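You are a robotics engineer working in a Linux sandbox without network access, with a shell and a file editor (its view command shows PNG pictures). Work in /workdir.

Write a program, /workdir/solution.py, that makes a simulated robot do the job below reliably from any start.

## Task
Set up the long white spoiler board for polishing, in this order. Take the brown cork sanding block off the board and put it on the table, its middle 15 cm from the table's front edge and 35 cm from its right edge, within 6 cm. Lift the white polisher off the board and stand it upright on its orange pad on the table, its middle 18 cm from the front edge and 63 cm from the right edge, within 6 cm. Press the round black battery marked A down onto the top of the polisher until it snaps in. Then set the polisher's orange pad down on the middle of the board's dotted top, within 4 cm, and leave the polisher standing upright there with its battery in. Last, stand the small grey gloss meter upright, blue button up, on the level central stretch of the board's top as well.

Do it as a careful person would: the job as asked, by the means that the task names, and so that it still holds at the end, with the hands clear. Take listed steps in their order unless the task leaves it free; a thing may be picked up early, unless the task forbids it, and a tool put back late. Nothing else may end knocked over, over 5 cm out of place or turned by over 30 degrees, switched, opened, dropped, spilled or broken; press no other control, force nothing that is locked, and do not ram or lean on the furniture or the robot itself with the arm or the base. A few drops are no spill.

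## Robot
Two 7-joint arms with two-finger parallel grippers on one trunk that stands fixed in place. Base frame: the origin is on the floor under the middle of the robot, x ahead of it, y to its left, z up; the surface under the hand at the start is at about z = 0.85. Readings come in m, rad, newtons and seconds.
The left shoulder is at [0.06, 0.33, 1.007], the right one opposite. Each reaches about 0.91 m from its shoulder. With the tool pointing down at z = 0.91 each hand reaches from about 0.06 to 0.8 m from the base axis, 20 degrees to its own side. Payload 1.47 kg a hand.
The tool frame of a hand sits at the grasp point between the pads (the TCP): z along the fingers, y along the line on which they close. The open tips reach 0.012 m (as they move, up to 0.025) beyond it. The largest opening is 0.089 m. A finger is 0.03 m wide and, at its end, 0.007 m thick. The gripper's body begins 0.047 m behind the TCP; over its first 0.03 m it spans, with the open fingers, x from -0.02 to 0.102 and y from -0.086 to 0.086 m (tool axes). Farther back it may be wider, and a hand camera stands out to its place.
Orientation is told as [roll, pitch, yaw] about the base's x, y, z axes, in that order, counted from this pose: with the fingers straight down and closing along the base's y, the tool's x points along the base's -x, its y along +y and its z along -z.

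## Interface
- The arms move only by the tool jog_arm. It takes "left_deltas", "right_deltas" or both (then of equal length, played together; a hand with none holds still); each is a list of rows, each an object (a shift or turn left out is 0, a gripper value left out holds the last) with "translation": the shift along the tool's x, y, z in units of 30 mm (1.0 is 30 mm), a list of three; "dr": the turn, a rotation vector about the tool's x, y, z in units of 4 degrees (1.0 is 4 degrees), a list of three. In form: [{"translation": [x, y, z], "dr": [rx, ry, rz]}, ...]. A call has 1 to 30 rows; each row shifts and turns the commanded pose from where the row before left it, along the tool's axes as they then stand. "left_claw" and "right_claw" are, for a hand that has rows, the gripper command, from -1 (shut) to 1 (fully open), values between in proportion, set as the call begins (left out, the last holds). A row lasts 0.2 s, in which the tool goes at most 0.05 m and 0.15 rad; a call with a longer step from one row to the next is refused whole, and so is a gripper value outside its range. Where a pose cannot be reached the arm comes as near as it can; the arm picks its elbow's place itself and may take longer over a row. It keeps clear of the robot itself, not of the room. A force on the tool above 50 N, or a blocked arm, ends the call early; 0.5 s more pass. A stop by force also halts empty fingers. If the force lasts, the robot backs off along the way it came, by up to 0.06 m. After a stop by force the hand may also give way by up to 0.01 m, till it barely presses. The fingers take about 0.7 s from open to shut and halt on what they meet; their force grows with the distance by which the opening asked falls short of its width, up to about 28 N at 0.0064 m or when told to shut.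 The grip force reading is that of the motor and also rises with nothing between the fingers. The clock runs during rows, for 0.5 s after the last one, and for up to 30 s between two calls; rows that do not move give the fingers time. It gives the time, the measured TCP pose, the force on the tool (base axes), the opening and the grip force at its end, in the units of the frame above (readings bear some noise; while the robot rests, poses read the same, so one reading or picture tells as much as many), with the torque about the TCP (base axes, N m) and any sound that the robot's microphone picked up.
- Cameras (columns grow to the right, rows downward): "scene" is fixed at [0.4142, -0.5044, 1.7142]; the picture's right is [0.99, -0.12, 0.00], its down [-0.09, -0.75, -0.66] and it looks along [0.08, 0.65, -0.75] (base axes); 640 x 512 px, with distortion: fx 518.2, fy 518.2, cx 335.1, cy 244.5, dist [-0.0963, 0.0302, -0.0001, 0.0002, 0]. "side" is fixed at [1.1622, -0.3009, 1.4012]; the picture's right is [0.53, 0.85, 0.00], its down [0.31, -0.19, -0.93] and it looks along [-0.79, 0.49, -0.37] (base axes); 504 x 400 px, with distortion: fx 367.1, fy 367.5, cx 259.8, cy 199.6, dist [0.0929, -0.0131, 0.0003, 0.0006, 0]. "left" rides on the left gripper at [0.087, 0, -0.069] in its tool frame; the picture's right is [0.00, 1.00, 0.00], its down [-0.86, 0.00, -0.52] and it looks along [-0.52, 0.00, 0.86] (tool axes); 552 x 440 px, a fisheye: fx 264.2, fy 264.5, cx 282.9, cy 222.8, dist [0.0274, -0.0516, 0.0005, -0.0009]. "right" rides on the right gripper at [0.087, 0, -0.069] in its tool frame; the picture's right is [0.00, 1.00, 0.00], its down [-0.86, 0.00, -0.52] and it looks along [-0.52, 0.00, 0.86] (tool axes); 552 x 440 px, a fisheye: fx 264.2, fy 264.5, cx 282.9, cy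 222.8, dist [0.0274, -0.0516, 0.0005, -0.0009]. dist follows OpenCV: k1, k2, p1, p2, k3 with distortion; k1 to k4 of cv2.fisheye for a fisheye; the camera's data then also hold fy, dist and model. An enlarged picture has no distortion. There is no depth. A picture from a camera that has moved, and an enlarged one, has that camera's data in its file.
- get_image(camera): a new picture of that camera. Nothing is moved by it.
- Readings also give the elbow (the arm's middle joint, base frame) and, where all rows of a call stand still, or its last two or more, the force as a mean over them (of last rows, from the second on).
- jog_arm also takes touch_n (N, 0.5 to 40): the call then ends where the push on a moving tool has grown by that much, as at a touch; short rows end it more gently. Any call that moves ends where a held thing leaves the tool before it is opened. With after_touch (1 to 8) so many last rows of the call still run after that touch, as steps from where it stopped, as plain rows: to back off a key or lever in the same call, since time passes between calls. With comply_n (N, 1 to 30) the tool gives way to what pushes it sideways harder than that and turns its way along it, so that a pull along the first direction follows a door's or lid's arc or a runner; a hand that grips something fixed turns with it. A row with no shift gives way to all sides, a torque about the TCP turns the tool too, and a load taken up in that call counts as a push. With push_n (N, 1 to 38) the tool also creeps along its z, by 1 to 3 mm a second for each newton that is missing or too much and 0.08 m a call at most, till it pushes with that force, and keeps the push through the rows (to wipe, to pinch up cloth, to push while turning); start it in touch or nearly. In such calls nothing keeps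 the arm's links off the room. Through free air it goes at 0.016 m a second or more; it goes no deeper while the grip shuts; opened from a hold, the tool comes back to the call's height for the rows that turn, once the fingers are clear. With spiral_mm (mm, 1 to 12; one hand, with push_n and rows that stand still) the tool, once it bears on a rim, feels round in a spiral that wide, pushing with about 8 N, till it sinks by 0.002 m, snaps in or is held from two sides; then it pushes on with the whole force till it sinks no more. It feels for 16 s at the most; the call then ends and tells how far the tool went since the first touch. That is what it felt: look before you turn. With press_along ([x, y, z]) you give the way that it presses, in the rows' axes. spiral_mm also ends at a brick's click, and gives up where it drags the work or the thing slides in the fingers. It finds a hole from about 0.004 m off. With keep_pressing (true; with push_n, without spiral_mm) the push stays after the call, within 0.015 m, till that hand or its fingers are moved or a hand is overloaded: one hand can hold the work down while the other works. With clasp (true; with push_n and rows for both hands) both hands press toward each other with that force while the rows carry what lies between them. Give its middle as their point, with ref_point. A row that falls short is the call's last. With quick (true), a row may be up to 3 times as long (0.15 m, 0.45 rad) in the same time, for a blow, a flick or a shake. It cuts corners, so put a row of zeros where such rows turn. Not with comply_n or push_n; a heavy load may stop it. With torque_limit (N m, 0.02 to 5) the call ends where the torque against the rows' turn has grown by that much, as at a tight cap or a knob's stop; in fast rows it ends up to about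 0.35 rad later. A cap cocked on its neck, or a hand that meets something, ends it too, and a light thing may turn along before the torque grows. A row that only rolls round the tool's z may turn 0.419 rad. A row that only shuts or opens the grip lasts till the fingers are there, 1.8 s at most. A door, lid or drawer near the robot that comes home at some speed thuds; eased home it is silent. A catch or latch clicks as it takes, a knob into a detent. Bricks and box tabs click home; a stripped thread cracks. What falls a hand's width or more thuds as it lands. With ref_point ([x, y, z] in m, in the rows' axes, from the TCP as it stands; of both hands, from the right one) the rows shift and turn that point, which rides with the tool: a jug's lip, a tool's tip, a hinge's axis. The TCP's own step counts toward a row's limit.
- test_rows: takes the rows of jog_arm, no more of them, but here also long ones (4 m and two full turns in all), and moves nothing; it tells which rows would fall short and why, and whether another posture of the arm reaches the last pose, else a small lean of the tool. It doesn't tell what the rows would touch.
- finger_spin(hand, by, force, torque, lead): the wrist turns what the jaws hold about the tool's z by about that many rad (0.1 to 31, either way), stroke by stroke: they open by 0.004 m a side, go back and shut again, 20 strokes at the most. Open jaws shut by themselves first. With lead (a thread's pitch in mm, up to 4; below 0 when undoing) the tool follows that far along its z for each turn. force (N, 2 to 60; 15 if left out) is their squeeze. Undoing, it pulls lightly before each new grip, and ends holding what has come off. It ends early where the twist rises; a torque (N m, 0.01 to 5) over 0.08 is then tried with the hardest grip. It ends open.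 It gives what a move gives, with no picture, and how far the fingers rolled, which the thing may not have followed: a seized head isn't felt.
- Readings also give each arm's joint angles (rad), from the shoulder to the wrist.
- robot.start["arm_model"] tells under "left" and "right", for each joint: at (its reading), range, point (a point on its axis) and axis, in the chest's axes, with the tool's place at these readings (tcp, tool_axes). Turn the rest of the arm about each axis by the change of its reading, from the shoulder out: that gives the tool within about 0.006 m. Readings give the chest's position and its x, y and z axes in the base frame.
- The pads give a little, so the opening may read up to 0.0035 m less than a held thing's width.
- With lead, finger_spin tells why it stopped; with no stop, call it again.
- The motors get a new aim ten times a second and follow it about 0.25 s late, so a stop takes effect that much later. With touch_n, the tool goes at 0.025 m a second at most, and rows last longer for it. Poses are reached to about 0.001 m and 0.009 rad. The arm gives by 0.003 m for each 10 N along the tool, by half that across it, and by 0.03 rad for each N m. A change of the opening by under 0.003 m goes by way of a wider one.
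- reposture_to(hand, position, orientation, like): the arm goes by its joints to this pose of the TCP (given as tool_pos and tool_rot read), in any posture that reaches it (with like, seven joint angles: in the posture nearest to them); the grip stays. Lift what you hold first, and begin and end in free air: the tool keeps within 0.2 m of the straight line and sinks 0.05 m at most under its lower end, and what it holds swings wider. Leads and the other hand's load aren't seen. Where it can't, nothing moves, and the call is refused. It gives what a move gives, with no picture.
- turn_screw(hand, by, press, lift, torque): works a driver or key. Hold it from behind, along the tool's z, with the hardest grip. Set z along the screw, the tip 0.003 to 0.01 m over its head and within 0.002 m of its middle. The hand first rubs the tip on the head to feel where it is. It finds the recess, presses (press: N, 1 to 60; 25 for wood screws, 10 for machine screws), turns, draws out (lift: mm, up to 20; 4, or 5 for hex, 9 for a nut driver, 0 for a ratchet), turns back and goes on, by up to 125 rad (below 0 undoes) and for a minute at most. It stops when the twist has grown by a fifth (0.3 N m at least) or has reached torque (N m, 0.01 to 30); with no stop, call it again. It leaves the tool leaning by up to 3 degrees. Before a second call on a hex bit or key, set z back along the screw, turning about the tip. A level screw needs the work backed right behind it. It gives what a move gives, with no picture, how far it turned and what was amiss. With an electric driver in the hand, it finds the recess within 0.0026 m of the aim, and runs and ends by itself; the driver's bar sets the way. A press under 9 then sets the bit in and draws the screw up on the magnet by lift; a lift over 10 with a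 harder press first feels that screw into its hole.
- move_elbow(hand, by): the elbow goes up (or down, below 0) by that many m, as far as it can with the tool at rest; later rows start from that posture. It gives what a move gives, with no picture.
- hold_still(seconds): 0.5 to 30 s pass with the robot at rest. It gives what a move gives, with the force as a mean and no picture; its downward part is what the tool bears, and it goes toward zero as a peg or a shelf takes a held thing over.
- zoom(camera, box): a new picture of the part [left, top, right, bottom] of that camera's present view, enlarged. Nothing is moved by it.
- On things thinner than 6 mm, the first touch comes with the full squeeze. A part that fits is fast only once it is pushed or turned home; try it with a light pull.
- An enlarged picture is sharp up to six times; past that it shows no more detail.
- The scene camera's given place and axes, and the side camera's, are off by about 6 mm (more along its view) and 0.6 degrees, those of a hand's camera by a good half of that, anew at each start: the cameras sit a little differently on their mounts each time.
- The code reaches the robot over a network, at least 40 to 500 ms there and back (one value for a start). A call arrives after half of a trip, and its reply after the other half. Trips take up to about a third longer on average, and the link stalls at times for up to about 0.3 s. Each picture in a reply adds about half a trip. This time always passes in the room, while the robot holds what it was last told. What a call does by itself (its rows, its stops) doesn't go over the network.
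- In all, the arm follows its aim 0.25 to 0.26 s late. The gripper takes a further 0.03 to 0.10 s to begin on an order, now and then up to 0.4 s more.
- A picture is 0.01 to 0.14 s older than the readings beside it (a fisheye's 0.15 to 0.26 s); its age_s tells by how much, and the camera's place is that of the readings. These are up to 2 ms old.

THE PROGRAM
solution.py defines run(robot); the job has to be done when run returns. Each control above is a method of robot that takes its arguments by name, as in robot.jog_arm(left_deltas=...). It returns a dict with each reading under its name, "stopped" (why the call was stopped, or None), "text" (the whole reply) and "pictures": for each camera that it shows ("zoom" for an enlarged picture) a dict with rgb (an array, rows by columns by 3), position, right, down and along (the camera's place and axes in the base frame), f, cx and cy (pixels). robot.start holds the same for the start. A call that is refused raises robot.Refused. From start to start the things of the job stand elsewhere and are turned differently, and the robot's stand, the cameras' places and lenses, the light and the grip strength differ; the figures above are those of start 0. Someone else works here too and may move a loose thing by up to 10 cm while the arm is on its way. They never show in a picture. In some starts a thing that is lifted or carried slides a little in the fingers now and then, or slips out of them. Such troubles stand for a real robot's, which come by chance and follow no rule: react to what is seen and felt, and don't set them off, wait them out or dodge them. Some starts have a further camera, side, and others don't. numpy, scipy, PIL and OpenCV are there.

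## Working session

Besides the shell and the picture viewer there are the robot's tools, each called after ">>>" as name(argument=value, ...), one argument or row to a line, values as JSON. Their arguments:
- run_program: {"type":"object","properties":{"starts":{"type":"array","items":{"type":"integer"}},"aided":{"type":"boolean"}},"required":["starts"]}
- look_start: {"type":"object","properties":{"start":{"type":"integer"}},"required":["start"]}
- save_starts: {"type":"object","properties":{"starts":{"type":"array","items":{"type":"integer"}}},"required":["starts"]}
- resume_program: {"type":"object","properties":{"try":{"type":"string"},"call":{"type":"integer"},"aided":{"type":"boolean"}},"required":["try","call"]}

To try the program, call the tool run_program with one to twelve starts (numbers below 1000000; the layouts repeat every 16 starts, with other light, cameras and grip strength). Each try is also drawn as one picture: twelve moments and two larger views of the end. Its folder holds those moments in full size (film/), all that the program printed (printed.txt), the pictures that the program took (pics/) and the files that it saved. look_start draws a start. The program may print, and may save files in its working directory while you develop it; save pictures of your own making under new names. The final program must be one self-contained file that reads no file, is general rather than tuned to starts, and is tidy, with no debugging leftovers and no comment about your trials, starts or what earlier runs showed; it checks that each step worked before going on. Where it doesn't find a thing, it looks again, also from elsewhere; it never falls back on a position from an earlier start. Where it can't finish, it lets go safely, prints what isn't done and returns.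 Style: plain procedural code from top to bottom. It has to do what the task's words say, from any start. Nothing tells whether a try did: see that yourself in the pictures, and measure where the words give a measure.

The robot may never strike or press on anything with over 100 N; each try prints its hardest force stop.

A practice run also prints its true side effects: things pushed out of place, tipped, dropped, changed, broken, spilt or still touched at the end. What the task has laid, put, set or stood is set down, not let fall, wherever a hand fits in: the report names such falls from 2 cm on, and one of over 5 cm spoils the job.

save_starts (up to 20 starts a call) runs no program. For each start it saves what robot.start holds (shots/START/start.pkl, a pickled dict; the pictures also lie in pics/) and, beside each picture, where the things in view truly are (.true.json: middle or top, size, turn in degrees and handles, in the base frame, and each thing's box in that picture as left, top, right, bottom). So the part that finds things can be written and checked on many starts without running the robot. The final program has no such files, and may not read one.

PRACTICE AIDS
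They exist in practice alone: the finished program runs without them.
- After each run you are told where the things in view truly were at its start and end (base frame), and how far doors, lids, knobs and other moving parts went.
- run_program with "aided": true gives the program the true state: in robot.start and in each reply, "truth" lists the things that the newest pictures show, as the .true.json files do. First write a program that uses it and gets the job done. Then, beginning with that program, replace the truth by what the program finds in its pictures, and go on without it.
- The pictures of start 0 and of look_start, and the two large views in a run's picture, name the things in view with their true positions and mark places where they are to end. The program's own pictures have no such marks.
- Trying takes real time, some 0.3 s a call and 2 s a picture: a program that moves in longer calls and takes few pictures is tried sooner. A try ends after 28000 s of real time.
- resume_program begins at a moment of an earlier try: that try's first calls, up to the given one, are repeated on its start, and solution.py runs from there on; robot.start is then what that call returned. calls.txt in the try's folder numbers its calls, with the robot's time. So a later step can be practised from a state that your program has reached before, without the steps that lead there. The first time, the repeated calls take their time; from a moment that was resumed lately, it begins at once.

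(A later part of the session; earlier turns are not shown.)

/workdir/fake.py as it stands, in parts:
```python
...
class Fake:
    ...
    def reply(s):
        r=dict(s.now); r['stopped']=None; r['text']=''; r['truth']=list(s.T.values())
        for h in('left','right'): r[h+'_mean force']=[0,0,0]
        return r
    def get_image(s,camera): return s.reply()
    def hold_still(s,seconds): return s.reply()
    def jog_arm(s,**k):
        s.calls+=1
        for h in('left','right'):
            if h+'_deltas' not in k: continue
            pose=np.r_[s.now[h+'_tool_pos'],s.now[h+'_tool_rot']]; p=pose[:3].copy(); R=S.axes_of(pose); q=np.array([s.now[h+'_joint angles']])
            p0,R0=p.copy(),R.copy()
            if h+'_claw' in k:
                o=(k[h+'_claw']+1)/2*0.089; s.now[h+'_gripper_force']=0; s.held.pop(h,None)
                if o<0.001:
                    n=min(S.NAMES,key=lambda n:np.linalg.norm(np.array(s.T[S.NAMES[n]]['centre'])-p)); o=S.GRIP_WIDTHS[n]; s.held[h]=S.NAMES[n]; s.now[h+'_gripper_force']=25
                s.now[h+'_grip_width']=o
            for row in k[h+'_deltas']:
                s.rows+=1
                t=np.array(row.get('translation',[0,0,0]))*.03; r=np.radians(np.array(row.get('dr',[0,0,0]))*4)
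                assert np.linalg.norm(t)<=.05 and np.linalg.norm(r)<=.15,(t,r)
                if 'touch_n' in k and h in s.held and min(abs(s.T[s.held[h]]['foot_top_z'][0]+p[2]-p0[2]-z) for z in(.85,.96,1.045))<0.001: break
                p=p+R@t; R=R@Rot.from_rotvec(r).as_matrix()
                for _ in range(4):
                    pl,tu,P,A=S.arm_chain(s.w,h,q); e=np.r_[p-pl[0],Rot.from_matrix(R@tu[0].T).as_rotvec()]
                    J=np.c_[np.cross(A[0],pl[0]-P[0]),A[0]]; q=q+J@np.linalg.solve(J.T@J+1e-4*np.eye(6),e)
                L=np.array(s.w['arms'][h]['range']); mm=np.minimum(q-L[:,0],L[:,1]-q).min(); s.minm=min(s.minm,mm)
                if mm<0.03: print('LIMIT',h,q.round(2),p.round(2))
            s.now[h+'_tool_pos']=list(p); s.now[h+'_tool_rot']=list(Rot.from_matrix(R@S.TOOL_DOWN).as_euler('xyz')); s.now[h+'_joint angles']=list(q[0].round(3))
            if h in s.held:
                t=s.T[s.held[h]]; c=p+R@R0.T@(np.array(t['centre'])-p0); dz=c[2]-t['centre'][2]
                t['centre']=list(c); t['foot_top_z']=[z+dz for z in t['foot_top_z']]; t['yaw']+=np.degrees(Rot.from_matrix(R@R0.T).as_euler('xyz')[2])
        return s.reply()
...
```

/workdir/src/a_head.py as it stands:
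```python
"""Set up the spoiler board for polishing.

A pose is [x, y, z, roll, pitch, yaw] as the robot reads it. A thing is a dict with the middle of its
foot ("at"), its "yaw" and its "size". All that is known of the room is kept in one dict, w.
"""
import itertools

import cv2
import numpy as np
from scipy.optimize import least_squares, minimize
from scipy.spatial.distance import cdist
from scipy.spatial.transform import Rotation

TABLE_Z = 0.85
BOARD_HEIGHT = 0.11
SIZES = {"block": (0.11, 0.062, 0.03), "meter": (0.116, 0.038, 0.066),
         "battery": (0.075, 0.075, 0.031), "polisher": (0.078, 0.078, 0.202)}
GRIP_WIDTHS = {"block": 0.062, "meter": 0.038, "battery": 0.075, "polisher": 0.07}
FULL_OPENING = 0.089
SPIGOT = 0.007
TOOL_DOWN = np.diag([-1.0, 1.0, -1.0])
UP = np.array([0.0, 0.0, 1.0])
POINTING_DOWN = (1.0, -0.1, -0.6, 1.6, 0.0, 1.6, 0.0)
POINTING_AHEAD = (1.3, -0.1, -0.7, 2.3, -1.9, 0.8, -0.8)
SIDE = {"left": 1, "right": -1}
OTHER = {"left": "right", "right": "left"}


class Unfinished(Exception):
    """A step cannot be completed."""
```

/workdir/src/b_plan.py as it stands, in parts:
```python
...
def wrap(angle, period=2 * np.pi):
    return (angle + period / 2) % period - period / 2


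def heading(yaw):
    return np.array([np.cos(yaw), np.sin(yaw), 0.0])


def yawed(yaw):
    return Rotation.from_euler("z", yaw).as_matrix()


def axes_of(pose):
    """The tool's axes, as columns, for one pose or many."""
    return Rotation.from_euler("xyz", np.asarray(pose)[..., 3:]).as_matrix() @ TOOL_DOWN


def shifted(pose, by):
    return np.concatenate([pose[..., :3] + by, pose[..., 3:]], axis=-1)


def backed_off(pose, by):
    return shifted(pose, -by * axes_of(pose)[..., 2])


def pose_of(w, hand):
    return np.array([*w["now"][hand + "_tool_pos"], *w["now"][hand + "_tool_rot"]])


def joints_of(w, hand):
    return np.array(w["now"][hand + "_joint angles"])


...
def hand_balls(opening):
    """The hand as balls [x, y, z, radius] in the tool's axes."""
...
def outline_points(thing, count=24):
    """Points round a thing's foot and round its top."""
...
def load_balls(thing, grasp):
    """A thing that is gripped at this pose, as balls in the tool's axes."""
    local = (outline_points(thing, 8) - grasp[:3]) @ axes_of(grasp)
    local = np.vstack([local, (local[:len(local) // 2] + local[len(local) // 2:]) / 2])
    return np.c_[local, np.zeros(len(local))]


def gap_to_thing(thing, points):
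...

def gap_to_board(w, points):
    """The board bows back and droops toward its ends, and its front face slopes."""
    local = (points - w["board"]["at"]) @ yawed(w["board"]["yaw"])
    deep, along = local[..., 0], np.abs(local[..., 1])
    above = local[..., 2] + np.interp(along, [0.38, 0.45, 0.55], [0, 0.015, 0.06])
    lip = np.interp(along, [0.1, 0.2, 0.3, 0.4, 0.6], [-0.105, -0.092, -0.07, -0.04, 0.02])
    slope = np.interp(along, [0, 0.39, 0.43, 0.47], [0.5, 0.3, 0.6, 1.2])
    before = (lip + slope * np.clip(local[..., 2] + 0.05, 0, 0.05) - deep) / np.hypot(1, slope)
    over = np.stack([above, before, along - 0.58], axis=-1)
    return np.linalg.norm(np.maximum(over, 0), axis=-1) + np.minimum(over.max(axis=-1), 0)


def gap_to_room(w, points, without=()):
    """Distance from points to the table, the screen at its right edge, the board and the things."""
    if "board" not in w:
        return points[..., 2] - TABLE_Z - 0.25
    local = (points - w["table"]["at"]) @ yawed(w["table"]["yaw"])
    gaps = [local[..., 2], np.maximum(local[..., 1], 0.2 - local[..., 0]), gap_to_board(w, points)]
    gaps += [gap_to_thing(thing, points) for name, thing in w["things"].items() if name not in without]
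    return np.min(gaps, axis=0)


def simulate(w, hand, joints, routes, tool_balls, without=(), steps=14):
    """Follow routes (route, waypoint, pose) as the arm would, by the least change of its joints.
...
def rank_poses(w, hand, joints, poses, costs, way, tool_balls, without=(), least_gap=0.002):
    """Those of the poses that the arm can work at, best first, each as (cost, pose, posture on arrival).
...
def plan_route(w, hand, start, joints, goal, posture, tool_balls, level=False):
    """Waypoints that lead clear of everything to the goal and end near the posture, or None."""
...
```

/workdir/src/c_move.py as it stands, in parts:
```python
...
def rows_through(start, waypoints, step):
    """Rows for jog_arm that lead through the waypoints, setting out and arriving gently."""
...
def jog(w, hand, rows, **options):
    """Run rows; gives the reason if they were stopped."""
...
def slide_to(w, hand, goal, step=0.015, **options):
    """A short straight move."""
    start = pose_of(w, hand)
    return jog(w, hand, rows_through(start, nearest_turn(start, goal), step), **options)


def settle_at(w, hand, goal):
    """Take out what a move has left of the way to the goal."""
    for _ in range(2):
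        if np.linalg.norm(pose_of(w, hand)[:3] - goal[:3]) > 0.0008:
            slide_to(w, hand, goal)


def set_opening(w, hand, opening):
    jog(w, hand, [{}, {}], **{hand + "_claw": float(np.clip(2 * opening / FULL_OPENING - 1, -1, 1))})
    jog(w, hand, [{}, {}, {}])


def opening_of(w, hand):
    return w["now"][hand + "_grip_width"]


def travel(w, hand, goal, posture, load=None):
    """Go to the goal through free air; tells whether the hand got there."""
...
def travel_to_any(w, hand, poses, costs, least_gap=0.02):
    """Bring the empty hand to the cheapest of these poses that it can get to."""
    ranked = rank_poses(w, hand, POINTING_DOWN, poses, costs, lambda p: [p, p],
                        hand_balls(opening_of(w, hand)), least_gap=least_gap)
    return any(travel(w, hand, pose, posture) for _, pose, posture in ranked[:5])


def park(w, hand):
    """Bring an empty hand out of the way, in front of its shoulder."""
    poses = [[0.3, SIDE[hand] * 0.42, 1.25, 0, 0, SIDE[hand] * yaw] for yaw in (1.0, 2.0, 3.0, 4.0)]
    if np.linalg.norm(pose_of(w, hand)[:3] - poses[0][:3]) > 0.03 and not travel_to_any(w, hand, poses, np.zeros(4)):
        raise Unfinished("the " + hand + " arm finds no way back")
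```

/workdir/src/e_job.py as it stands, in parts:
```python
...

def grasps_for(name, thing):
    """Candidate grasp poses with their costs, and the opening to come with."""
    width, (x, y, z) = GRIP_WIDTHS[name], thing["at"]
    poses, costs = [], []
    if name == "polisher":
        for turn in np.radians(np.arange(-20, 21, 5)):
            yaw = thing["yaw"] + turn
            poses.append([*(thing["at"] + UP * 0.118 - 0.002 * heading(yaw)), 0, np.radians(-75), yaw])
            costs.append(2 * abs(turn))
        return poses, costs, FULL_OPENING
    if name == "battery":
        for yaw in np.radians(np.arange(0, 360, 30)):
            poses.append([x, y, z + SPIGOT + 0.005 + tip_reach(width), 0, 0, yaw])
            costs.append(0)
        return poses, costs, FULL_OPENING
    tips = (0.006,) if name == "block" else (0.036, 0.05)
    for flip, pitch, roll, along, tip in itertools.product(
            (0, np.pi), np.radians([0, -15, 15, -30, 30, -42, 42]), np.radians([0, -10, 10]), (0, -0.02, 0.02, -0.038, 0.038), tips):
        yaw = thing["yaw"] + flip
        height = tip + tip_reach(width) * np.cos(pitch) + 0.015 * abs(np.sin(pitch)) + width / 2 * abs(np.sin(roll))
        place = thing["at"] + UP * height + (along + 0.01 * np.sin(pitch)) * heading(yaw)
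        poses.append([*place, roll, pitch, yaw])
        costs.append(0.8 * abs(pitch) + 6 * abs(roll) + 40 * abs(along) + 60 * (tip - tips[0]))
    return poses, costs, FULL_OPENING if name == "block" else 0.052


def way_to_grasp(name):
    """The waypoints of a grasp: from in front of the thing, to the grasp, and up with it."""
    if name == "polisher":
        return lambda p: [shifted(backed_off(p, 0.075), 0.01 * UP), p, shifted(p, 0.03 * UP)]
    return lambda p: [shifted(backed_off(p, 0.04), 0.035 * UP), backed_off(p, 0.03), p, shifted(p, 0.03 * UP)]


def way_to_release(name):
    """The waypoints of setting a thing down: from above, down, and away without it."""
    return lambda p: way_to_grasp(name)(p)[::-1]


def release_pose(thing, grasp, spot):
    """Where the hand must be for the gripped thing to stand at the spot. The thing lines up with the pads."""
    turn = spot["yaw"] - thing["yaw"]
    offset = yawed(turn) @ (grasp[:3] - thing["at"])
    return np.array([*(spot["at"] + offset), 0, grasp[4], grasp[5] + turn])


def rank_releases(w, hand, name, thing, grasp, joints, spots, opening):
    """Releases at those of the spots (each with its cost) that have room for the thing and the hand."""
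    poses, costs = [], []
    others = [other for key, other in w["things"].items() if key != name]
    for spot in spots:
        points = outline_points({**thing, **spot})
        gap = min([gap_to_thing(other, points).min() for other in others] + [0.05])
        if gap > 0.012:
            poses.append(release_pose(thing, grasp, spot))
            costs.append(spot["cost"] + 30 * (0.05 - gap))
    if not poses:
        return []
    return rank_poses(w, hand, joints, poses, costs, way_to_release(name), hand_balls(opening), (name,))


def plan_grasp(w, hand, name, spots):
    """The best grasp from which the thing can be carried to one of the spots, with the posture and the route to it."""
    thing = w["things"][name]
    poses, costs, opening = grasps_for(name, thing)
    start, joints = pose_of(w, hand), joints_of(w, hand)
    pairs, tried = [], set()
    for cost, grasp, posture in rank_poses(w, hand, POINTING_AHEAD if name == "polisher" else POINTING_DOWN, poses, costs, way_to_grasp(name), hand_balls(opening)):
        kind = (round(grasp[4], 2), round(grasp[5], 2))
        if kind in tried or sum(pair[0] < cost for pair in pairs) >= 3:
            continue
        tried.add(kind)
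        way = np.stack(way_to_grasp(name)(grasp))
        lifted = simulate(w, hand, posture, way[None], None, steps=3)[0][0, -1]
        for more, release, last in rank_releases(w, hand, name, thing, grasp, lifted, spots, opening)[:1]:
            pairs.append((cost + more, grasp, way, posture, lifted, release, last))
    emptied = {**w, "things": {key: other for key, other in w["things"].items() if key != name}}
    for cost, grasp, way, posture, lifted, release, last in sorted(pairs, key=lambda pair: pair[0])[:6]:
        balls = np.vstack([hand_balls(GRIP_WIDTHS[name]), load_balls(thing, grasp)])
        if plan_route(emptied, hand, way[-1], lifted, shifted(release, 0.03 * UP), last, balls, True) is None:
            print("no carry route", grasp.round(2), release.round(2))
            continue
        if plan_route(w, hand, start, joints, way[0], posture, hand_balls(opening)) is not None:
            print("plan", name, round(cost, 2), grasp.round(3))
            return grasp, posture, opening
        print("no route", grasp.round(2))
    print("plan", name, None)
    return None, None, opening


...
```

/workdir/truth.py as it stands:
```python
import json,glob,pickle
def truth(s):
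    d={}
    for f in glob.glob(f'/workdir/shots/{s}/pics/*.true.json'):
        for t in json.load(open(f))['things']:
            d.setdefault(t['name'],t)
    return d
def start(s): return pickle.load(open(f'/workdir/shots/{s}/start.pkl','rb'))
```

```bash
cd /workdir && python3 - <<'E'
import numpy as np
from truth import truth,start
np.set_printoptions(precision=3,suppress=True,linewidth=160)
exec(open('src/a_head.py').read()+open('src/b_plan.py').read())
for s in range(16):
    T=truth(s); st=start(s); b=np.array(T['spoiler top']['top']); m=T['gloss meter']
    th={"at":np.array([*m['centre'][:2],.85]),"yaw":np.radians(m['yaw']),"size":SIZES['meter']}
    P=outline_points(th)-b
    lip=np.interp(np.abs(P[:,1]),[0.1, 0.2, 0.3, 0.4, 0.6], [-0.105, -0.092, -0.07, -0.04, 0.02])
    print(s,b[:2],'meter',m['centre'][:2],m['yaw'],'lipgap %.3f'%(lip-P[:,0]).min(),'pol',T['rotary polisher']['yaw'],'L',st['left_tool_pos'],st['left_tool_rot'],'R',st['right_tool_pos'])
print(st['arm_model']['left']['range'])
print(st.keys())
E
```

```text
0 [0.705 0.19 ] meter [0.465, -0.032] -18.0 lipgap 0.092 pol -121.0 L [0.3489, 0.1781, 1.2722] [0.0, 0.0, 0.0] R [0.3141, -0.063, 1.2722]
1 [0.705 0.24 ] meter [0.527, -0.187] 77.0 lipgap 0.099 pol -121.0 L [0.3312, 0.2091, 1.2723] [0.0, 0.0, 0.0] R [0.3058, -0.0961, 1.2724]
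2 [0.755 0.24 ] meter [0.632, -0.032] 27.0 lipgap -0.016 pol -121.0 L [0.2319, 0.5682, 1.3113] [0.0, 0.0, 0.0] R [0.3104, -0.0788, 1.2722]
3 [0.655 0.24 ] meter [0.431, -0.257] 10.0 lipgap 0.151 pol -121.0 L [0.3415, 0.1918, 1.2721] [0.0, 0.0, 0.0] R [0.3185, -0.0348, 1.2723]
4 [0.705 0.19 ] meter [0.562, -0.025] -85.0 lipgap 0.031 pol -121.0 L [0.3213, 0.2237, 1.272] [0.0, 0.0, 0.0] R [0.3104, -0.0793, 1.2724]
5 [0.705 0.19 ] meter [0.563, -0.245] -44.0 lipgap 0.066 pol -121.0 L [0.3289, 0.2127, 1.2724] [0.0, 0.0, 0.0] R [0.3123, -0.0713, 1.2721]
6 [0.705 0.24 ] meter [0.634, -0.168] -80.0 lipgap 0.007 pol -121.0 L [0.3204, 0.2253, 1.2924] [0.0, 0.0, 0.0] R [0.3054, -0.097, 1.2724]
7 [0.705 0.24 ] meter [0.383, -0.022] -26.0 lipgap 0.185 pol -121.0 L [0.2248, 0.5731, 1.3065] [0.0, 0.0, 0.0] R [0.3088, -0.0856, 1.2724]
8 [0.705 0.19 ] meter [0.564, -0.281] 8.0 lipgap 0.059 pol -121.0 L [0.2567, 0.5481, 1.2723] [0.0, 0.0, 0.0] R [0.3014, -0.1082, 1.2723]
9 [0.755 0.19 ] meter [0.6, -0.127] -66.0 lipgap 0.063 pol -121.0 L [0.2553, 0.5492, 1.2724] [0.0, 0.0, 0.0] R [0.3045, -0.0994, 1.2723]
10 [0.755 0.19 ] meter [0.538, -0.064] -54.0 lipgap 0.095 pol -121.0 L [0.2497, 0.5543, 1.3221] [0.0, 0.0, 0.0] R [0.3097, -0.0821, 1.2724]
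11 [0.755 0.24 ] meter [0.492, -0.034] -11.0 lipgap 0.125 pol -121.0 L [0.3147, 0.2333, 1.2724] [0.0, 0.0, 0.0] R [0.313, -0.0682, 1.2724]
12 [0.705 0.24 ] meter [0.527, -0.071] 107.0 lipgap 0.091 pol -121.0 L [0.3145, 0.2332, 1.2722] [0.0, 0.0, 0.0] R [0.312, -0.0724, 1.2724]
13 [0.705 0.19 ] meter [0.573, -0.126] 75.0 lipgap 0.021 pol -121.0 L [0.3237, 0.2209, 1.2721] [0.0, 0.0, 0.0] R [0.3124, -0.0711, 1.2724]
14 [0.705 0.19 ] meter [0.487, -0.312] -26.0 lipgap 0.151 pol -121.0 L [0.3443, 0.1871, 1.2723] [0.0, 0.0, 0.0] R [0.3047, -0.0984, 1.2723]
15 [0.655 0.24 ] meter [0.468, -0.234] -98.0 lipgap 0.126 pol -121.0 L [0.2641, 0.1815, 1.3349] [0.0, 0.0, 0.0] R [0.3101, -0.0805, 1.2722]
[[-3.05433, 3.05433], [-2.02458, 2.05949], [-3.05433, 3.05433], [-0.05236, 3.15905], [-3.05433, 3.05433], [-1.65806, 3.10669], [-3.05433, 3.05433]]
dict_keys(['stopped', 'text', 't', 'left_tool_pos', 'left_tool_rot', 'left_contact_force', 'left_wrist_torque', 'left_grip_width', 'left_gripper_force', 'left_joint angles', 'left_elbow', 'right_tool_pos', 'right_tool_rot', 'right_contact_force', 'right_wrist_torque', 'right_grip_width', 'right_gripper_force', 'right_joint angles', 'right_elbow', 'chest position', 'chest axes', 'pictures', 'arm_model'])
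```

```bash
cd /workdir && python3 - <<'E'
import re
s=open('src/b_plan.py').read()
s=s.replace('''    lip = np.interp(along, [0.1, 0.2, 0.3, 0.4, 0.6], [-0.105, -0.092, -0.07, -0.04, 0.02])
''','')
s=s.replace("before = (lip + slope","before = (board_lip(along) + slope")
s=s.replace('''def gap_to_board(w, points):''','''def board_lip(along):
    """Where the board's overhanging front lip runs, at this distance from its middle."""
    return np.interp(np.abs(along), [0.1, 0.2, 0.3, 0.4, 0.6], [-0.105, -0.092, -0.07, -0.04, 0.02])


def gap_to_board(w, points):''')
s=s.replace("return points[..., 2] - TABLE_Z - 0.25","return points[..., 2] - TABLE_Z - 0.32")
open('src/b_plan.py','w').write(s)
E
cat > src/d_truth.py <<'E'
import pickle
NAMES = {"block": "sanding block", "meter": "gloss meter", "battery": "battery pack", "polisher": "rotary polisher"}
COUNT = [0]
def take_picture(w, hand, tag):
    w["now"] = w["robot"].hold_still(seconds=0.5)
    r = w["robot"].get_image(camera=hand)
    w["truth"] = r["truth"]
    COUNT[0] += 1
    if "pictures" in r and tag:
        now = {k: v for k, v in w["now"].items() if k not in ("pictures", "truth")}
        pickle.dump({"pic": r["pictures"][hand], "truth": r["truth"], "tag": tag, "hand": hand, "now": now, "things": w["things"], "board": w.get("board"), "table": w.get("table")}, open("shot_%03d_%s.pkl" % (COUNT[0], tag.replace(" ", "_")), "wb"))
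    return r["truth"]
def from_truth(w, truth, names):
    T = {t["name"]: t for t in truth}
    for n in names:
        if NAMES[n] in T:
            t = T[NAMES[n]]
            at = np.array([*t["centre"][:2], t["foot_top_z"][0]]); yaw = np.radians(t["yaw"])
            if n == "polisher":
                at += yawed(yaw) @ np.array([0.0078, 0.0006, -0.031]); yaw = wrap(yaw + np.radians(109))
            old = w["things"].get(n)
            if old is not None and (np.linalg.norm(old["at"] - at) > 0.012 or t["tilt"] > 3): print("MOVED", n, old["at"].round(3), at.round(3), round(np.degrees(old["yaw"])), round(np.degrees(yaw)), t["tilt"])
            w["things"][n] = {"at": at, "yaw": yaw, "size": old["size"] if old else SIZES[n]}
def look_at(w, hand, point, distance):
    """Bring the hand's camera to look at the point, as nearly from above as the arm allows."""
    sight = CAMERA_PLACE + distance * np.array([-np.sin(0.3), 0, np.cos(0.3)])
    poses = np.array([[0, 0, 0, 0, pitch, yaw] for pitch in (0, -0.3, 0.3, -0.55, 0.55) for yaw in np.radians(range(0, 360, 30))], float)
    poses[:, :3] = point - axes_of(poses) @ sight
    costs = np.abs(poses[:, 4] - 0.1)
    return travel_to_any(w, hand, poses, costs)
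CAMERA_PLACE = np.array([0.087, 0, -0.069])
def survey(w):
    for hand, x, y, pitch in (("right", 0.36, -0.3, 0), ("left", 0.46, 0.2, -0.35)):
        poses = [[x, y, 1.27, 0, pitch, yaw] for yaw in (0, 0.2, -0.2, 0.4, -0.4)]
        print(hand, travel_to_any(w, hand, poses, np.abs(poses)[:, 5]), pose_of(w, hand).round(2), joints_of(w, hand))
        take_picture(w, hand, "survey")
    T = {t["name"]: t for t in w["truth"]}
    b = np.array(T["spoiler top"]["top"])
    w["board"] = {"at": b, "yaw": 0.0}
    w["table"] = {"at": b - [0.445, 0.74, 0.11], "yaw": 0.0}
    from_truth(w, w["robot"].start["truth"], NAMES)
    from_truth(w, w["truth"], NAMES)
def look_closely(w, hand, name):
    from_truth(w, take_picture(w, hand, "close " + name), [name])
    return w["things"][name]
def find(w, hand, name):
    truth = take_picture(w, hand, "find " + name)
    if NAMES[name] not in [t["name"] for t in truth]:
        truth = w["robot"].get_image(camera="scene")["truth"]
    from_truth(w, truth, [name])
def in_hand(w, hand, hold, tag):
    name = hold["name"]
    tr = [t for t in take_picture(w, hand, tag + " " + name) if t["name"] == NAMES[name]]
    if tr:
        t = tr[0]
        off = ((np.array(t["centre"]) - pose_of(w, hand)[:3]) @ axes_of(pose_of(w, hand)))
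        if "off" not in hold: hold["off"] = off
        elif np.linalg.norm(off - hold["off"]) > 0.003 or t["tilt"] > 3: print("SLID", name, tag, (off - hold["off"]).round(4), t["tilt"], opening_of(w, hand), w["now"][hand + "_wrist_torque"])
E
python3 - <<'E'
s=open('/workdir/src/e_job.py').read()
i=s.index('def way_to_grasp'); 
head=s[:i]
head=head.replace('def grasps_for(name, thing):','def grasps_for(name, thing, reach):').replace('"""Candidate grasp poses with their costs, and the opening to come with."""','"""Candidate grasp poses, at most reach from the thing\'s middle, with their costs and the opening to come with."""')
head=head.replace("(0, -0.02, 0.02, -0.038, 0.038), tips):","(0, -reach / 2, reach / 2, -reach, reach), tips):")
open('/workdir/src/e_job.py','w').write(head+'''def way_to_grasp(name):
    """The waypoints of a grasp: from in front of the thing to the grasp."""
    if name == "polisher":
        return lambda p: [shifted(backed_off(p, 0.075), 0.01 * UP), p]
    return lambda p: [shifted(backed_off(p, 0.04), 0.035 * UP), backed_off(p, 0.03), p]


def way_up(w, thing):
    """The waypoints of a lift. A thing close before the board is first drawn out from under the lip."""
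    local = (outline_points(thing) - w["board"]["at"]) @ yawed(w["board"]["yaw"])
    under = (local[:, 0] - board_lip(local[:, 1])).max() + 0.025 if local[:, 2].min() < -0.05 else 0
    out = -max(under, 0) * heading(w["board"]["yaw"])
    return lambda p: [shifted(p, 0.003 * UP), shifted(p, 0.005 * UP + out), shifted(p, 0.03 * UP + out)]


def way_to_release(name):
    """The waypoints of setting a thing down: from above, down, and away without it."""
    return lambda p: [shifted(p, 0.03 * UP)] + way_to_grasp(name)(p)[::-1]


def release_pose(thing, grasp, spot):
    """Where the hand must be for the gripped thing to stand at the spot. The thing lines up with the pads."""
    turn = spot["yaw"] - thing["yaw"]
    offset = yawed(turn) @ (grasp[:3] - thing["at"])
    return np.array([*(spot["at"] + offset), 0, grasp[4], grasp[5] + turn])


def rank_releases(w, hand, name, thing, grasp, joints, spots, opening):
    """Releases at those of the spots (each with its cost) that have room for the thing and the hand."""
    poses, costs = [], []
    others = [other for key, other in w["things"].items() if key != name]
    for spot in spots:
        points = outline_points({**thing, **spot})
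        gap = min([gap_to_thing(other, points).min() for other in others] + [0.05])
        if gap > 0.012:
            poses.append(release_pose(thing, grasp, spot))
            costs.append(spot["cost"] + 30 * (0.05 - gap))
    if not poses:
        return []
    return rank_poses(w, hand, joints, poses, costs, way_to_release(name), hand_balls(opening), (name,))


def plan_grasp(w, hand, name, spots, reach):
    """The best grasp from which the thing can be carried to one of the spots, with the posture and the route to it."""
    thing = w["things"][name]
    poses, costs, opening = grasps_for(name, thing, reach)
    start, joints = pose_of(w, hand), joints_of(w, hand)
    pairs, tried = [], set()
    whole_way = lambda p: way_to_grasp(name)(p) + way_up(w, thing)(p)[1:]
    for cost, grasp, posture in rank_poses(w, hand, POINTING_AHEAD if name == "polisher" else POINTING_DOWN, poses, costs, whole_way, hand_balls(opening)):
        kind = (round(grasp[4], 2), round(grasp[5], 2))
        if kind in tried or sum(pair[0] < cost for pair in pairs) >= 3:
            continue
        tried.add(kind)
        way = np.stack(whole_way(grasp))
        lifted = simulate(w, hand, posture, way[None], None, steps=3)[0][0, -1]
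        for more, release, last in rank_releases(w, hand, name, thing, grasp, lifted, spots, opening)[:1]:
            pairs.append((cost + more, grasp, way, posture, lifted, release, last))
    emptied = {**w, "things": {key: other for key, other in w["things"].items() if key != name}}
    for cost, grasp, way, posture, lifted, release, last in sorted(pairs, key=lambda pair: pair[0])[:6]:
        balls = np.vstack([hand_balls(GRIP_WIDTHS[name]), load_balls(thing, grasp)])
        if plan_route(emptied, hand, way[-1], lifted, shifted(release, 0.03 * UP), last, balls, True) is None:
            print("no carry route", grasp.round(2), release.round(2))
            continue
        if plan_route(w, hand, start, joints, way[0], posture, hand_balls(opening)) is not None:
            if name == "meter": print("plan", name, round(cost, 2), grasp.round(3))
            return grasp, posture, opening
        print("no route", grasp.round(2))
    print("plan", name, None)
    return None, None, opening


def is_holding(w, hand, name):
    return abs(opening_of(w, hand) - GRIP_WIDTHS[name]) < 0.009 and w["now"][hand + "_gripper_force"] > 5


def withdraw(w, hand, name, opening):
    """Open the fingers and draw them clear of the thing."""
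    set_opening(w, hand, opening)
    for pose in way_to_release(name)(pose_of(w, hand))[2:]:
        slide_to(w, hand, pose, 0.012)


def report_loss(w, hand, name):
    print("LOST", name, (w["now"]["stopped"] or "")[:90], w["now"].get("heard"), pose_of(w, hand).round(3), opening_of(w, hand))
    w["now"] = w["robot"].hold_still(seconds=1)
    print([(t["centre"], t["yaw"], t["tilt"]) for t in take_picture(w, hand, "lost " + name) + w["robot"].get_image(camera="scene")["truth"] if t["name"] == NAMES[name]], w["now"].get("heard"))


def pick_up(w, hand, name, spots, reach):
    """Grip the thing and lift it. Gives the hold, or None where the thing got away; False if there is no grasp."""
    seen = w["things"][name]
    grasp, posture, opening = plan_grasp(w, hand, name, spots, reach)
    if grasp is None:
        return False
    set_opening(w, hand, opening)
    if not travel(w, hand, way_to_grasp(name)(grasp)[0], posture):
        print("no travel")
        return None
    thing = look_closely(w, hand, name)
    if thing is None or np.linalg.norm(thing["at"] - seen["at"]) > 0.012:
        return None
    turn = wrap(thing["yaw"] - seen["yaw"], np.pi)
    if abs(turn) > 0.15:
        return None
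    roll, grasp = grasp[3], release_pose(seen, grasp, {"at": thing["at"], "yaw": seen["yaw"] + turn})
    grasp[3] = roll
    way = way_to_grasp(name)(grasp)
    settle_at(w, hand, way[0])
    for pose in way[1:]:
        if slide_to(w, hand, pose, 0.004, touch_n=6):
            print("touched", w["now"]["stopped"])
            slide_to(w, hand, way[0], 0.012)
            return None
    settle_at(w, hand, grasp)
    grasp = pose_of(w, hand)
    set_opening(w, hand, 0)
    hold = {"name": name, "thing": thing, "grasp": grasp, "opening": opening}
    if is_holding(w, hand, name):
        in_hand(w, hand, hold, "gripped")
        stopped = jog(w, hand, rows_through(pose_of(w, hand), np.stack(way_up(w, thing)(grasp)), 0.005), touch_n=WEIGHTS[name] + 6)
        if stopped: print("lift", name, stopped, opening_of(w, hand), w["now"][hand + "_contact_force"], w["now"][hand + "_wrist_torque"])
    if not is_holding(w, hand, name):
        report_loss(w, hand, name)
        withdraw(w, hand, name, opening)
        return None
    in_hand(w, hand, hold, "lifted")
    del w["things"][name]
    return hold


def carry(w, hand, hold, spots):
    """Bring the held thing over one of the spots. Gives the pose to release at, or None."""
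    name = hold["name"]
    ranked = rank_releases(w, hand, name, hold["thing"], hold["grasp"], joints_of(w, hand), spots, hold["opening"])
    for _, release, posture in ranked[:6]:
        ok = travel(w, hand, shifted(release, 0.03 * UP), posture, load_balls(hold["thing"], hold["grasp"]))
        if not ok: print("carry", ok, release.round(3), w["now"]["stopped"], opening_of(w, hand), joints_of(w, hand))
        if not is_holding(w, hand, name):
            return None
        in_hand(w, hand, hold, "carried")
        if ok:
            return release
    return None


def set_down(w, hand, hold, release):
    """Lower the thing till it stands, let go and draw back."""
    name = hold["name"]
    touched = slide_to(w, hand, shifted(release, -0.025 * UP), 0.002, touch_n=WEIGHTS[name] + 3)
    if not touched or abs(pose_of(w, hand)[2] - release[2]) > 0.003: print("down", name, bool(touched), (pose_of(w, hand) - release).round(4), w["now"][hand + "_contact_force"])
    turn = pose_of(w, hand)[5] - hold["grasp"][5]
    at = pose_of(w, hand)[:3] - yawed(turn) @ (hold["grasp"][:3] - hold["thing"]["at"])
    w["things"][name] = {**hold["thing"], "at": at, "yaw": hold["thing"]["yaw"] + turn}
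    withdraw(w, hand, name, hold["opening"])


def move_thing(w, hand, name, spots, reach=0.02):
    for _ in range(4):
        find(w, hand, name)
        hold = pick_up(w, hand, name, spots, reach)
        if hold:
            release = carry(w, hand, hold, spots)
            if release is None:
                report_loss(w, hand, name)
                set_opening(w, hand, FULL_OPENING)
                w["things"][name] = hold["thing"]
                continue
            set_down(w, hand, hold, release)
            from_truth(w, take_picture(w, hand, "placed " + name), [name])
            return True
        if hold is False:
            return False
    raise Unfinished("pick")


def spots_round(frame, middle, radius, yaws):
    """Spots within a radius of a middle that is given in the table's or the board's frame."""
    offsets = [np.zeros(3)] + [r * heading(a) for r in (radius / 2, radius) for a in np.arange(8) * np.pi / 4]
    return [{"at": frame["at"] + yawed(frame["yaw"]) @ (np.array([*middle, 0]) + offset), "yaw": frame["yaw"] + yaw,
             "cost": 40 * np.linalg.norm(offset)} for offset in offsets for yaw in np.radians(yaws)]


WEIGHTS = {"block": 0.8, "meter": 3.2, "battery": 1.8, "polisher": 11.7}

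def run(robot):
    try: job(robot)
    except Unfinished as e: print('UNFINISHED', e)

def job(robot):
    w = {"robot": robot, "now": robot.start, "arms": robot.start["arm_model"], "things": {}}
    survey(w)
    park(w, "right")
    move_thing(w, "left", "block", spots_round(w["table"], (0.15, 0.35), 0.035, range(0, 360, 45)))
    move_thing(w, "left", "polisher", spots_round(w["table"], (0.18, 0.63), 0.035, range(-60, 16, 15)))

    for _ in range(4):
        pol = w["things"]["polisher"]
        spots = [{"at": pol["at"] + UP * (0.202 - SPIGOT), "yaw": yaw, "cost": 0} for yaw in np.radians(range(0, 360, 30))]
        find(w, "left", "battery")
        w["things"]["polisher"] = {**pol, "size": (0.078, 0.078, 0.18)}
        hold = pick_up(w, "left", "battery", spots, 0)
        if hold:
            release = carry(w, "left", hold, spots)
            if release is not None: break
            report_loss(w, "left", "battery")
            set_opening(w, "left", FULL_OPENING)
            w["things"]["battery"] = hold["thing"]
    else:
        raise Unfinished("battery")
    w["things"]["polisher"] = pol
    settle_at(w, "left", shifted(release, 0.015 * UP))
    in_hand(w, "left", hold, "hover")
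    t = slide_to(w, "left", shifted(release, -0.01 * UP), 0.001, touch_n=3)
    print("touch", bool(t), (pose_of(w, "left") - release).round(4)[:3], w["now"].get("heard"))
    jog(w, "left", [{}] * 8, push_n=20)
    print("push", (pose_of(w, "left") - release).round(4)[:3], w["now"].get("heard"))
    t = slide_to(w, "left", shifted(pose_of(w, "left"), 0.01 * UP), 0.001)
    jog(w, "left", [{}] * 3)
    print("pull", (pose_of(w, "left") - release).round(4)[:3], w["now"]["left_mean force"])
    slide_to(w, "left", shifted(release, -0.02 * UP), 0.001, touch_n=2 - w["now"]["left_mean force"][2])
    withdraw(w, "left", "battery", FULL_OPENING)
    take_picture(w, "left", "fitted")
    pol["size"] = (0.078, 0.078, 0.226)

    move_thing(w, "left", "polisher", spots_round(w["board"], (0, 0), 0.01, range(-45, 31, 15)))
    park(w, "left")
    spots = [{"at": w["board"]["at"] + [x, y, 0], "yaw": np.radians(yaw + flip), "cost": 20 * abs(x) + 10 * abs(abs(y) - 0.16) + abs(90 - yaw) / 40}
             for x in (0, -0.012) for y in (-0.14, -0.16, -0.18) for yaw in (90, 70, 50) for flip in (0, 180)]
    if not move_thing(w, "right", "meter", spots):
        move_thing(w, "right", "meter", spots_round(w["table"], (0.22, 0.52), 0.08, range(0, 360, 45)), 0.038)
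        move_thing(w, "right", "meter", spots)
    park(w, "right")
    take_picture(w, "right", "parked")
    take_picture(w, "left", "parked")
''')
E
cat src/a_head.py src/b_plan.py src/c_move.py src/d_truth.py src/e_job.py > solution.py
sed -i "s/if 'touch_n' in k and h in s.held and/if 'touch_n' in k and (R@t)[2]<0 and h in s.held and/; s/r=dict(s.now); r\['stopped'\]=None/r=dict(s.now); r.pop('pictures',0); r['stopped']=None/" fake.py
(OMP_NUM_THREADS=1 python3 fake.py 2 > f1.txt 2>&1 &) ; OMP_NUM_THREADS=1 python3 fake.py 6; sleep 3; cat f1.txt
```

```text
==== start 6
ASTRAY [ 0.56  -0.373 -0.289  1.476 -0.116  2.022 -2.902] [ 1.4  -0.58 -0.66  1.45 -0.41  2.13 -2.55]
right True [ 0.36 -0.3   1.27  0.    0.    0.  ] [ 0.56  -0.373 -0.289  1.476 -0.116  2.022 -2.902]
left True [ 0.46  0.2   1.27  0.   -0.35  0.  ] [ 1.342 -0.408 -0.628  1.547 -0.465  1.64  -2.52 ]
down block False [0.    0.    0.001 0.    0.    0.   ] [-1.1, 0.6, 0.3]
down polisher False [ 0.     0.    -0.025  0.     0.    -0.   ] [-1.1, 0.6, 0.3]
touch False [ 0.    0.   -0.01] None
push [ 0.    0.   -0.01] None
pull [0. 0. 0.] [0, 0, 0]
down polisher False [ 0.     0.    -0.025 -0.     0.     0.   ] [-1.1, 0.6, 0.3]
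plan meter None
plan meter None
plan meter None
calls 66 rows 646 cpu 47.3 min margin 0.15
```

```bash
cd /workdir && cat f1.txt; python3 - <<'E'
s=open('/workdir/src/e_job.py').read()
s=s.replace("    whole_way = lambda p: way_to_grasp(name)(p) + way_up(w, thing)(p)[1:]\n","")
s=s.replace("poses, costs, whole_way, hand_balls(opening)):","poses, costs, way_to_grasp(name), hand_balls(opening)):")
s=s.replace("way = np.stack(whole_way(grasp))","way = np.stack(way_to_grasp(name)(grasp) + way_up(w, thing)(grasp))")
s=s.replace("""        lifted = simulate(w, hand, posture, way[None], None, steps=3)[0][0, -1]
""","""        trail, margins, _ = simulate(w, hand, posture, way[None], None, steps=3)
        if margins.min() < 0.1:
            continue
        lifted = trail[0, -1]
""")
open('/workdir/src/e_job.py','w').write(s)
s=open('/workdir/src/d_truth.py').read()
s=s.replace('("right", 0.36, -0.3, 0)','("right", 0.36, -0.25, 0)').replace("for yaw in (0, 0.2, -0.2, 0.4, -0.4)]","for yaw in (0, 0.3, -0.3, 0.6, -0.6)]")
open('/workdir/src/d_truth.py','w').write(s)
E
cat src/a_head.py src/b_plan.py src/c_move.py src/d_truth.py src/e_job.py > solution.py
(OMP_NUM_THREADS=1 python3 fake.py 2 > f1.txt 2>&1 &) ; OMP_NUM_THREADS=1 python3 fake.py 6 | tail -5; sleep 5; cat f1.txt
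```

```text
==== start 2
ASTRAY [ 0.561 -0.373 -0.289  1.476 -0.116  2.022 -2.902] [ 1.4  -0.58 -0.66  1.45 -0.41  2.13 -2.55]
right True [ 0.36 -0.3   1.27  0.    0.    0.  ] [ 0.561 -0.373 -0.289  1.476 -0.116  2.022 -2.902]
left True [ 0.46  0.2   1.27  0.   -0.35  0.  ] [ 1.047 -0.344 -0.457  1.558 -0.342  1.592 -2.61 ]
down block False [0.    0.    0.001 0.    0.    0.   ] [-0.2, -0.1, 0.3]
down polisher False [ 0.     0.    -0.025  0.     0.    -0.   ] [-0.2, -0.1, 0.3]
touch False [ 0.    0.   -0.01] None
push [ 0.    0.   -0.01] None
pull [0. 0. 0.] [0, 0, 0]
down polisher False [ 0.     0.    -0.025 -0.     0.     0.   ] [-0.2, -0.1, 0.3]
plan meter None
plan meter 5.24 [ 0.596 -0.05   0.93   0.175  0.262 -2.67 ]
down meter False [ 0.    -0.    -0.001  0.     0.     0.   ] [0.1, -0.4, 0.0]
plan meter 4.15 [ 0.52   0.023  0.913  0.     0.524 -2.305]
down meter False [0.    0.    0.001 0.    0.    0.   ] [0.1, -0.4, 0.0]
calls 96 rows 904 cpu 58.5 min margin 0.15
plan meter 5.35 [ 0.641 -0.208  0.93   0.175  0.262 -1.396]
down meter False [ 0.    -0.    -0.001  0.     0.     0.   ] [1.1, -0.4, -0.1]
plan meter 2.87 [ 0.471  0.013  0.913  0.    -0.733 -4.669]
down meter False [ 0.     0.     0.001  0.     0.    -0.   ] [1.1, -0.4, -0.1]
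calls 96 rows 893 cpu 59.5 min margin 0.26
==== start 2
right True [ 0.36 -0.25  1.27  0.    0.    0.  ] [ 0.579 -0.333 -0.209  1.455 -0.075  2.011 -2.794]
left True [ 0.46  0.2   1.27  0.   -0.35  0.  ] [ 1.047 -0.344 -0.457  1.558 -0.342  1.592 -2.61 ]
down block False [0.    0.    0.001 0.    0.    0.   ] [-0.2, -0.1, 0.3]
down polisher False [ 0.     0.    -0.025  0.     0.    -0.   ] [-0.2, -0.1, 0.3]
touch False [ 0.    0.   -0.01] None
push [ 0.    0.   -0.01] None
pull [0. 0. 0.] [0, 0, 0]
down polisher False [ 0.     0.    -0.025 -0.     0.     0.   ] [-0.2, -0.1, 0.3]
plan meter 4.06 [ 0.628 -0.034  0.914  0.     0.524 -2.67 ]
down meter False [ 0.    -0.     0.001 -0.     0.    -0.   ] [0.1, -0.4, 0.0]
calls 82 rows 824 cpu 46.7 min margin 0.26
```

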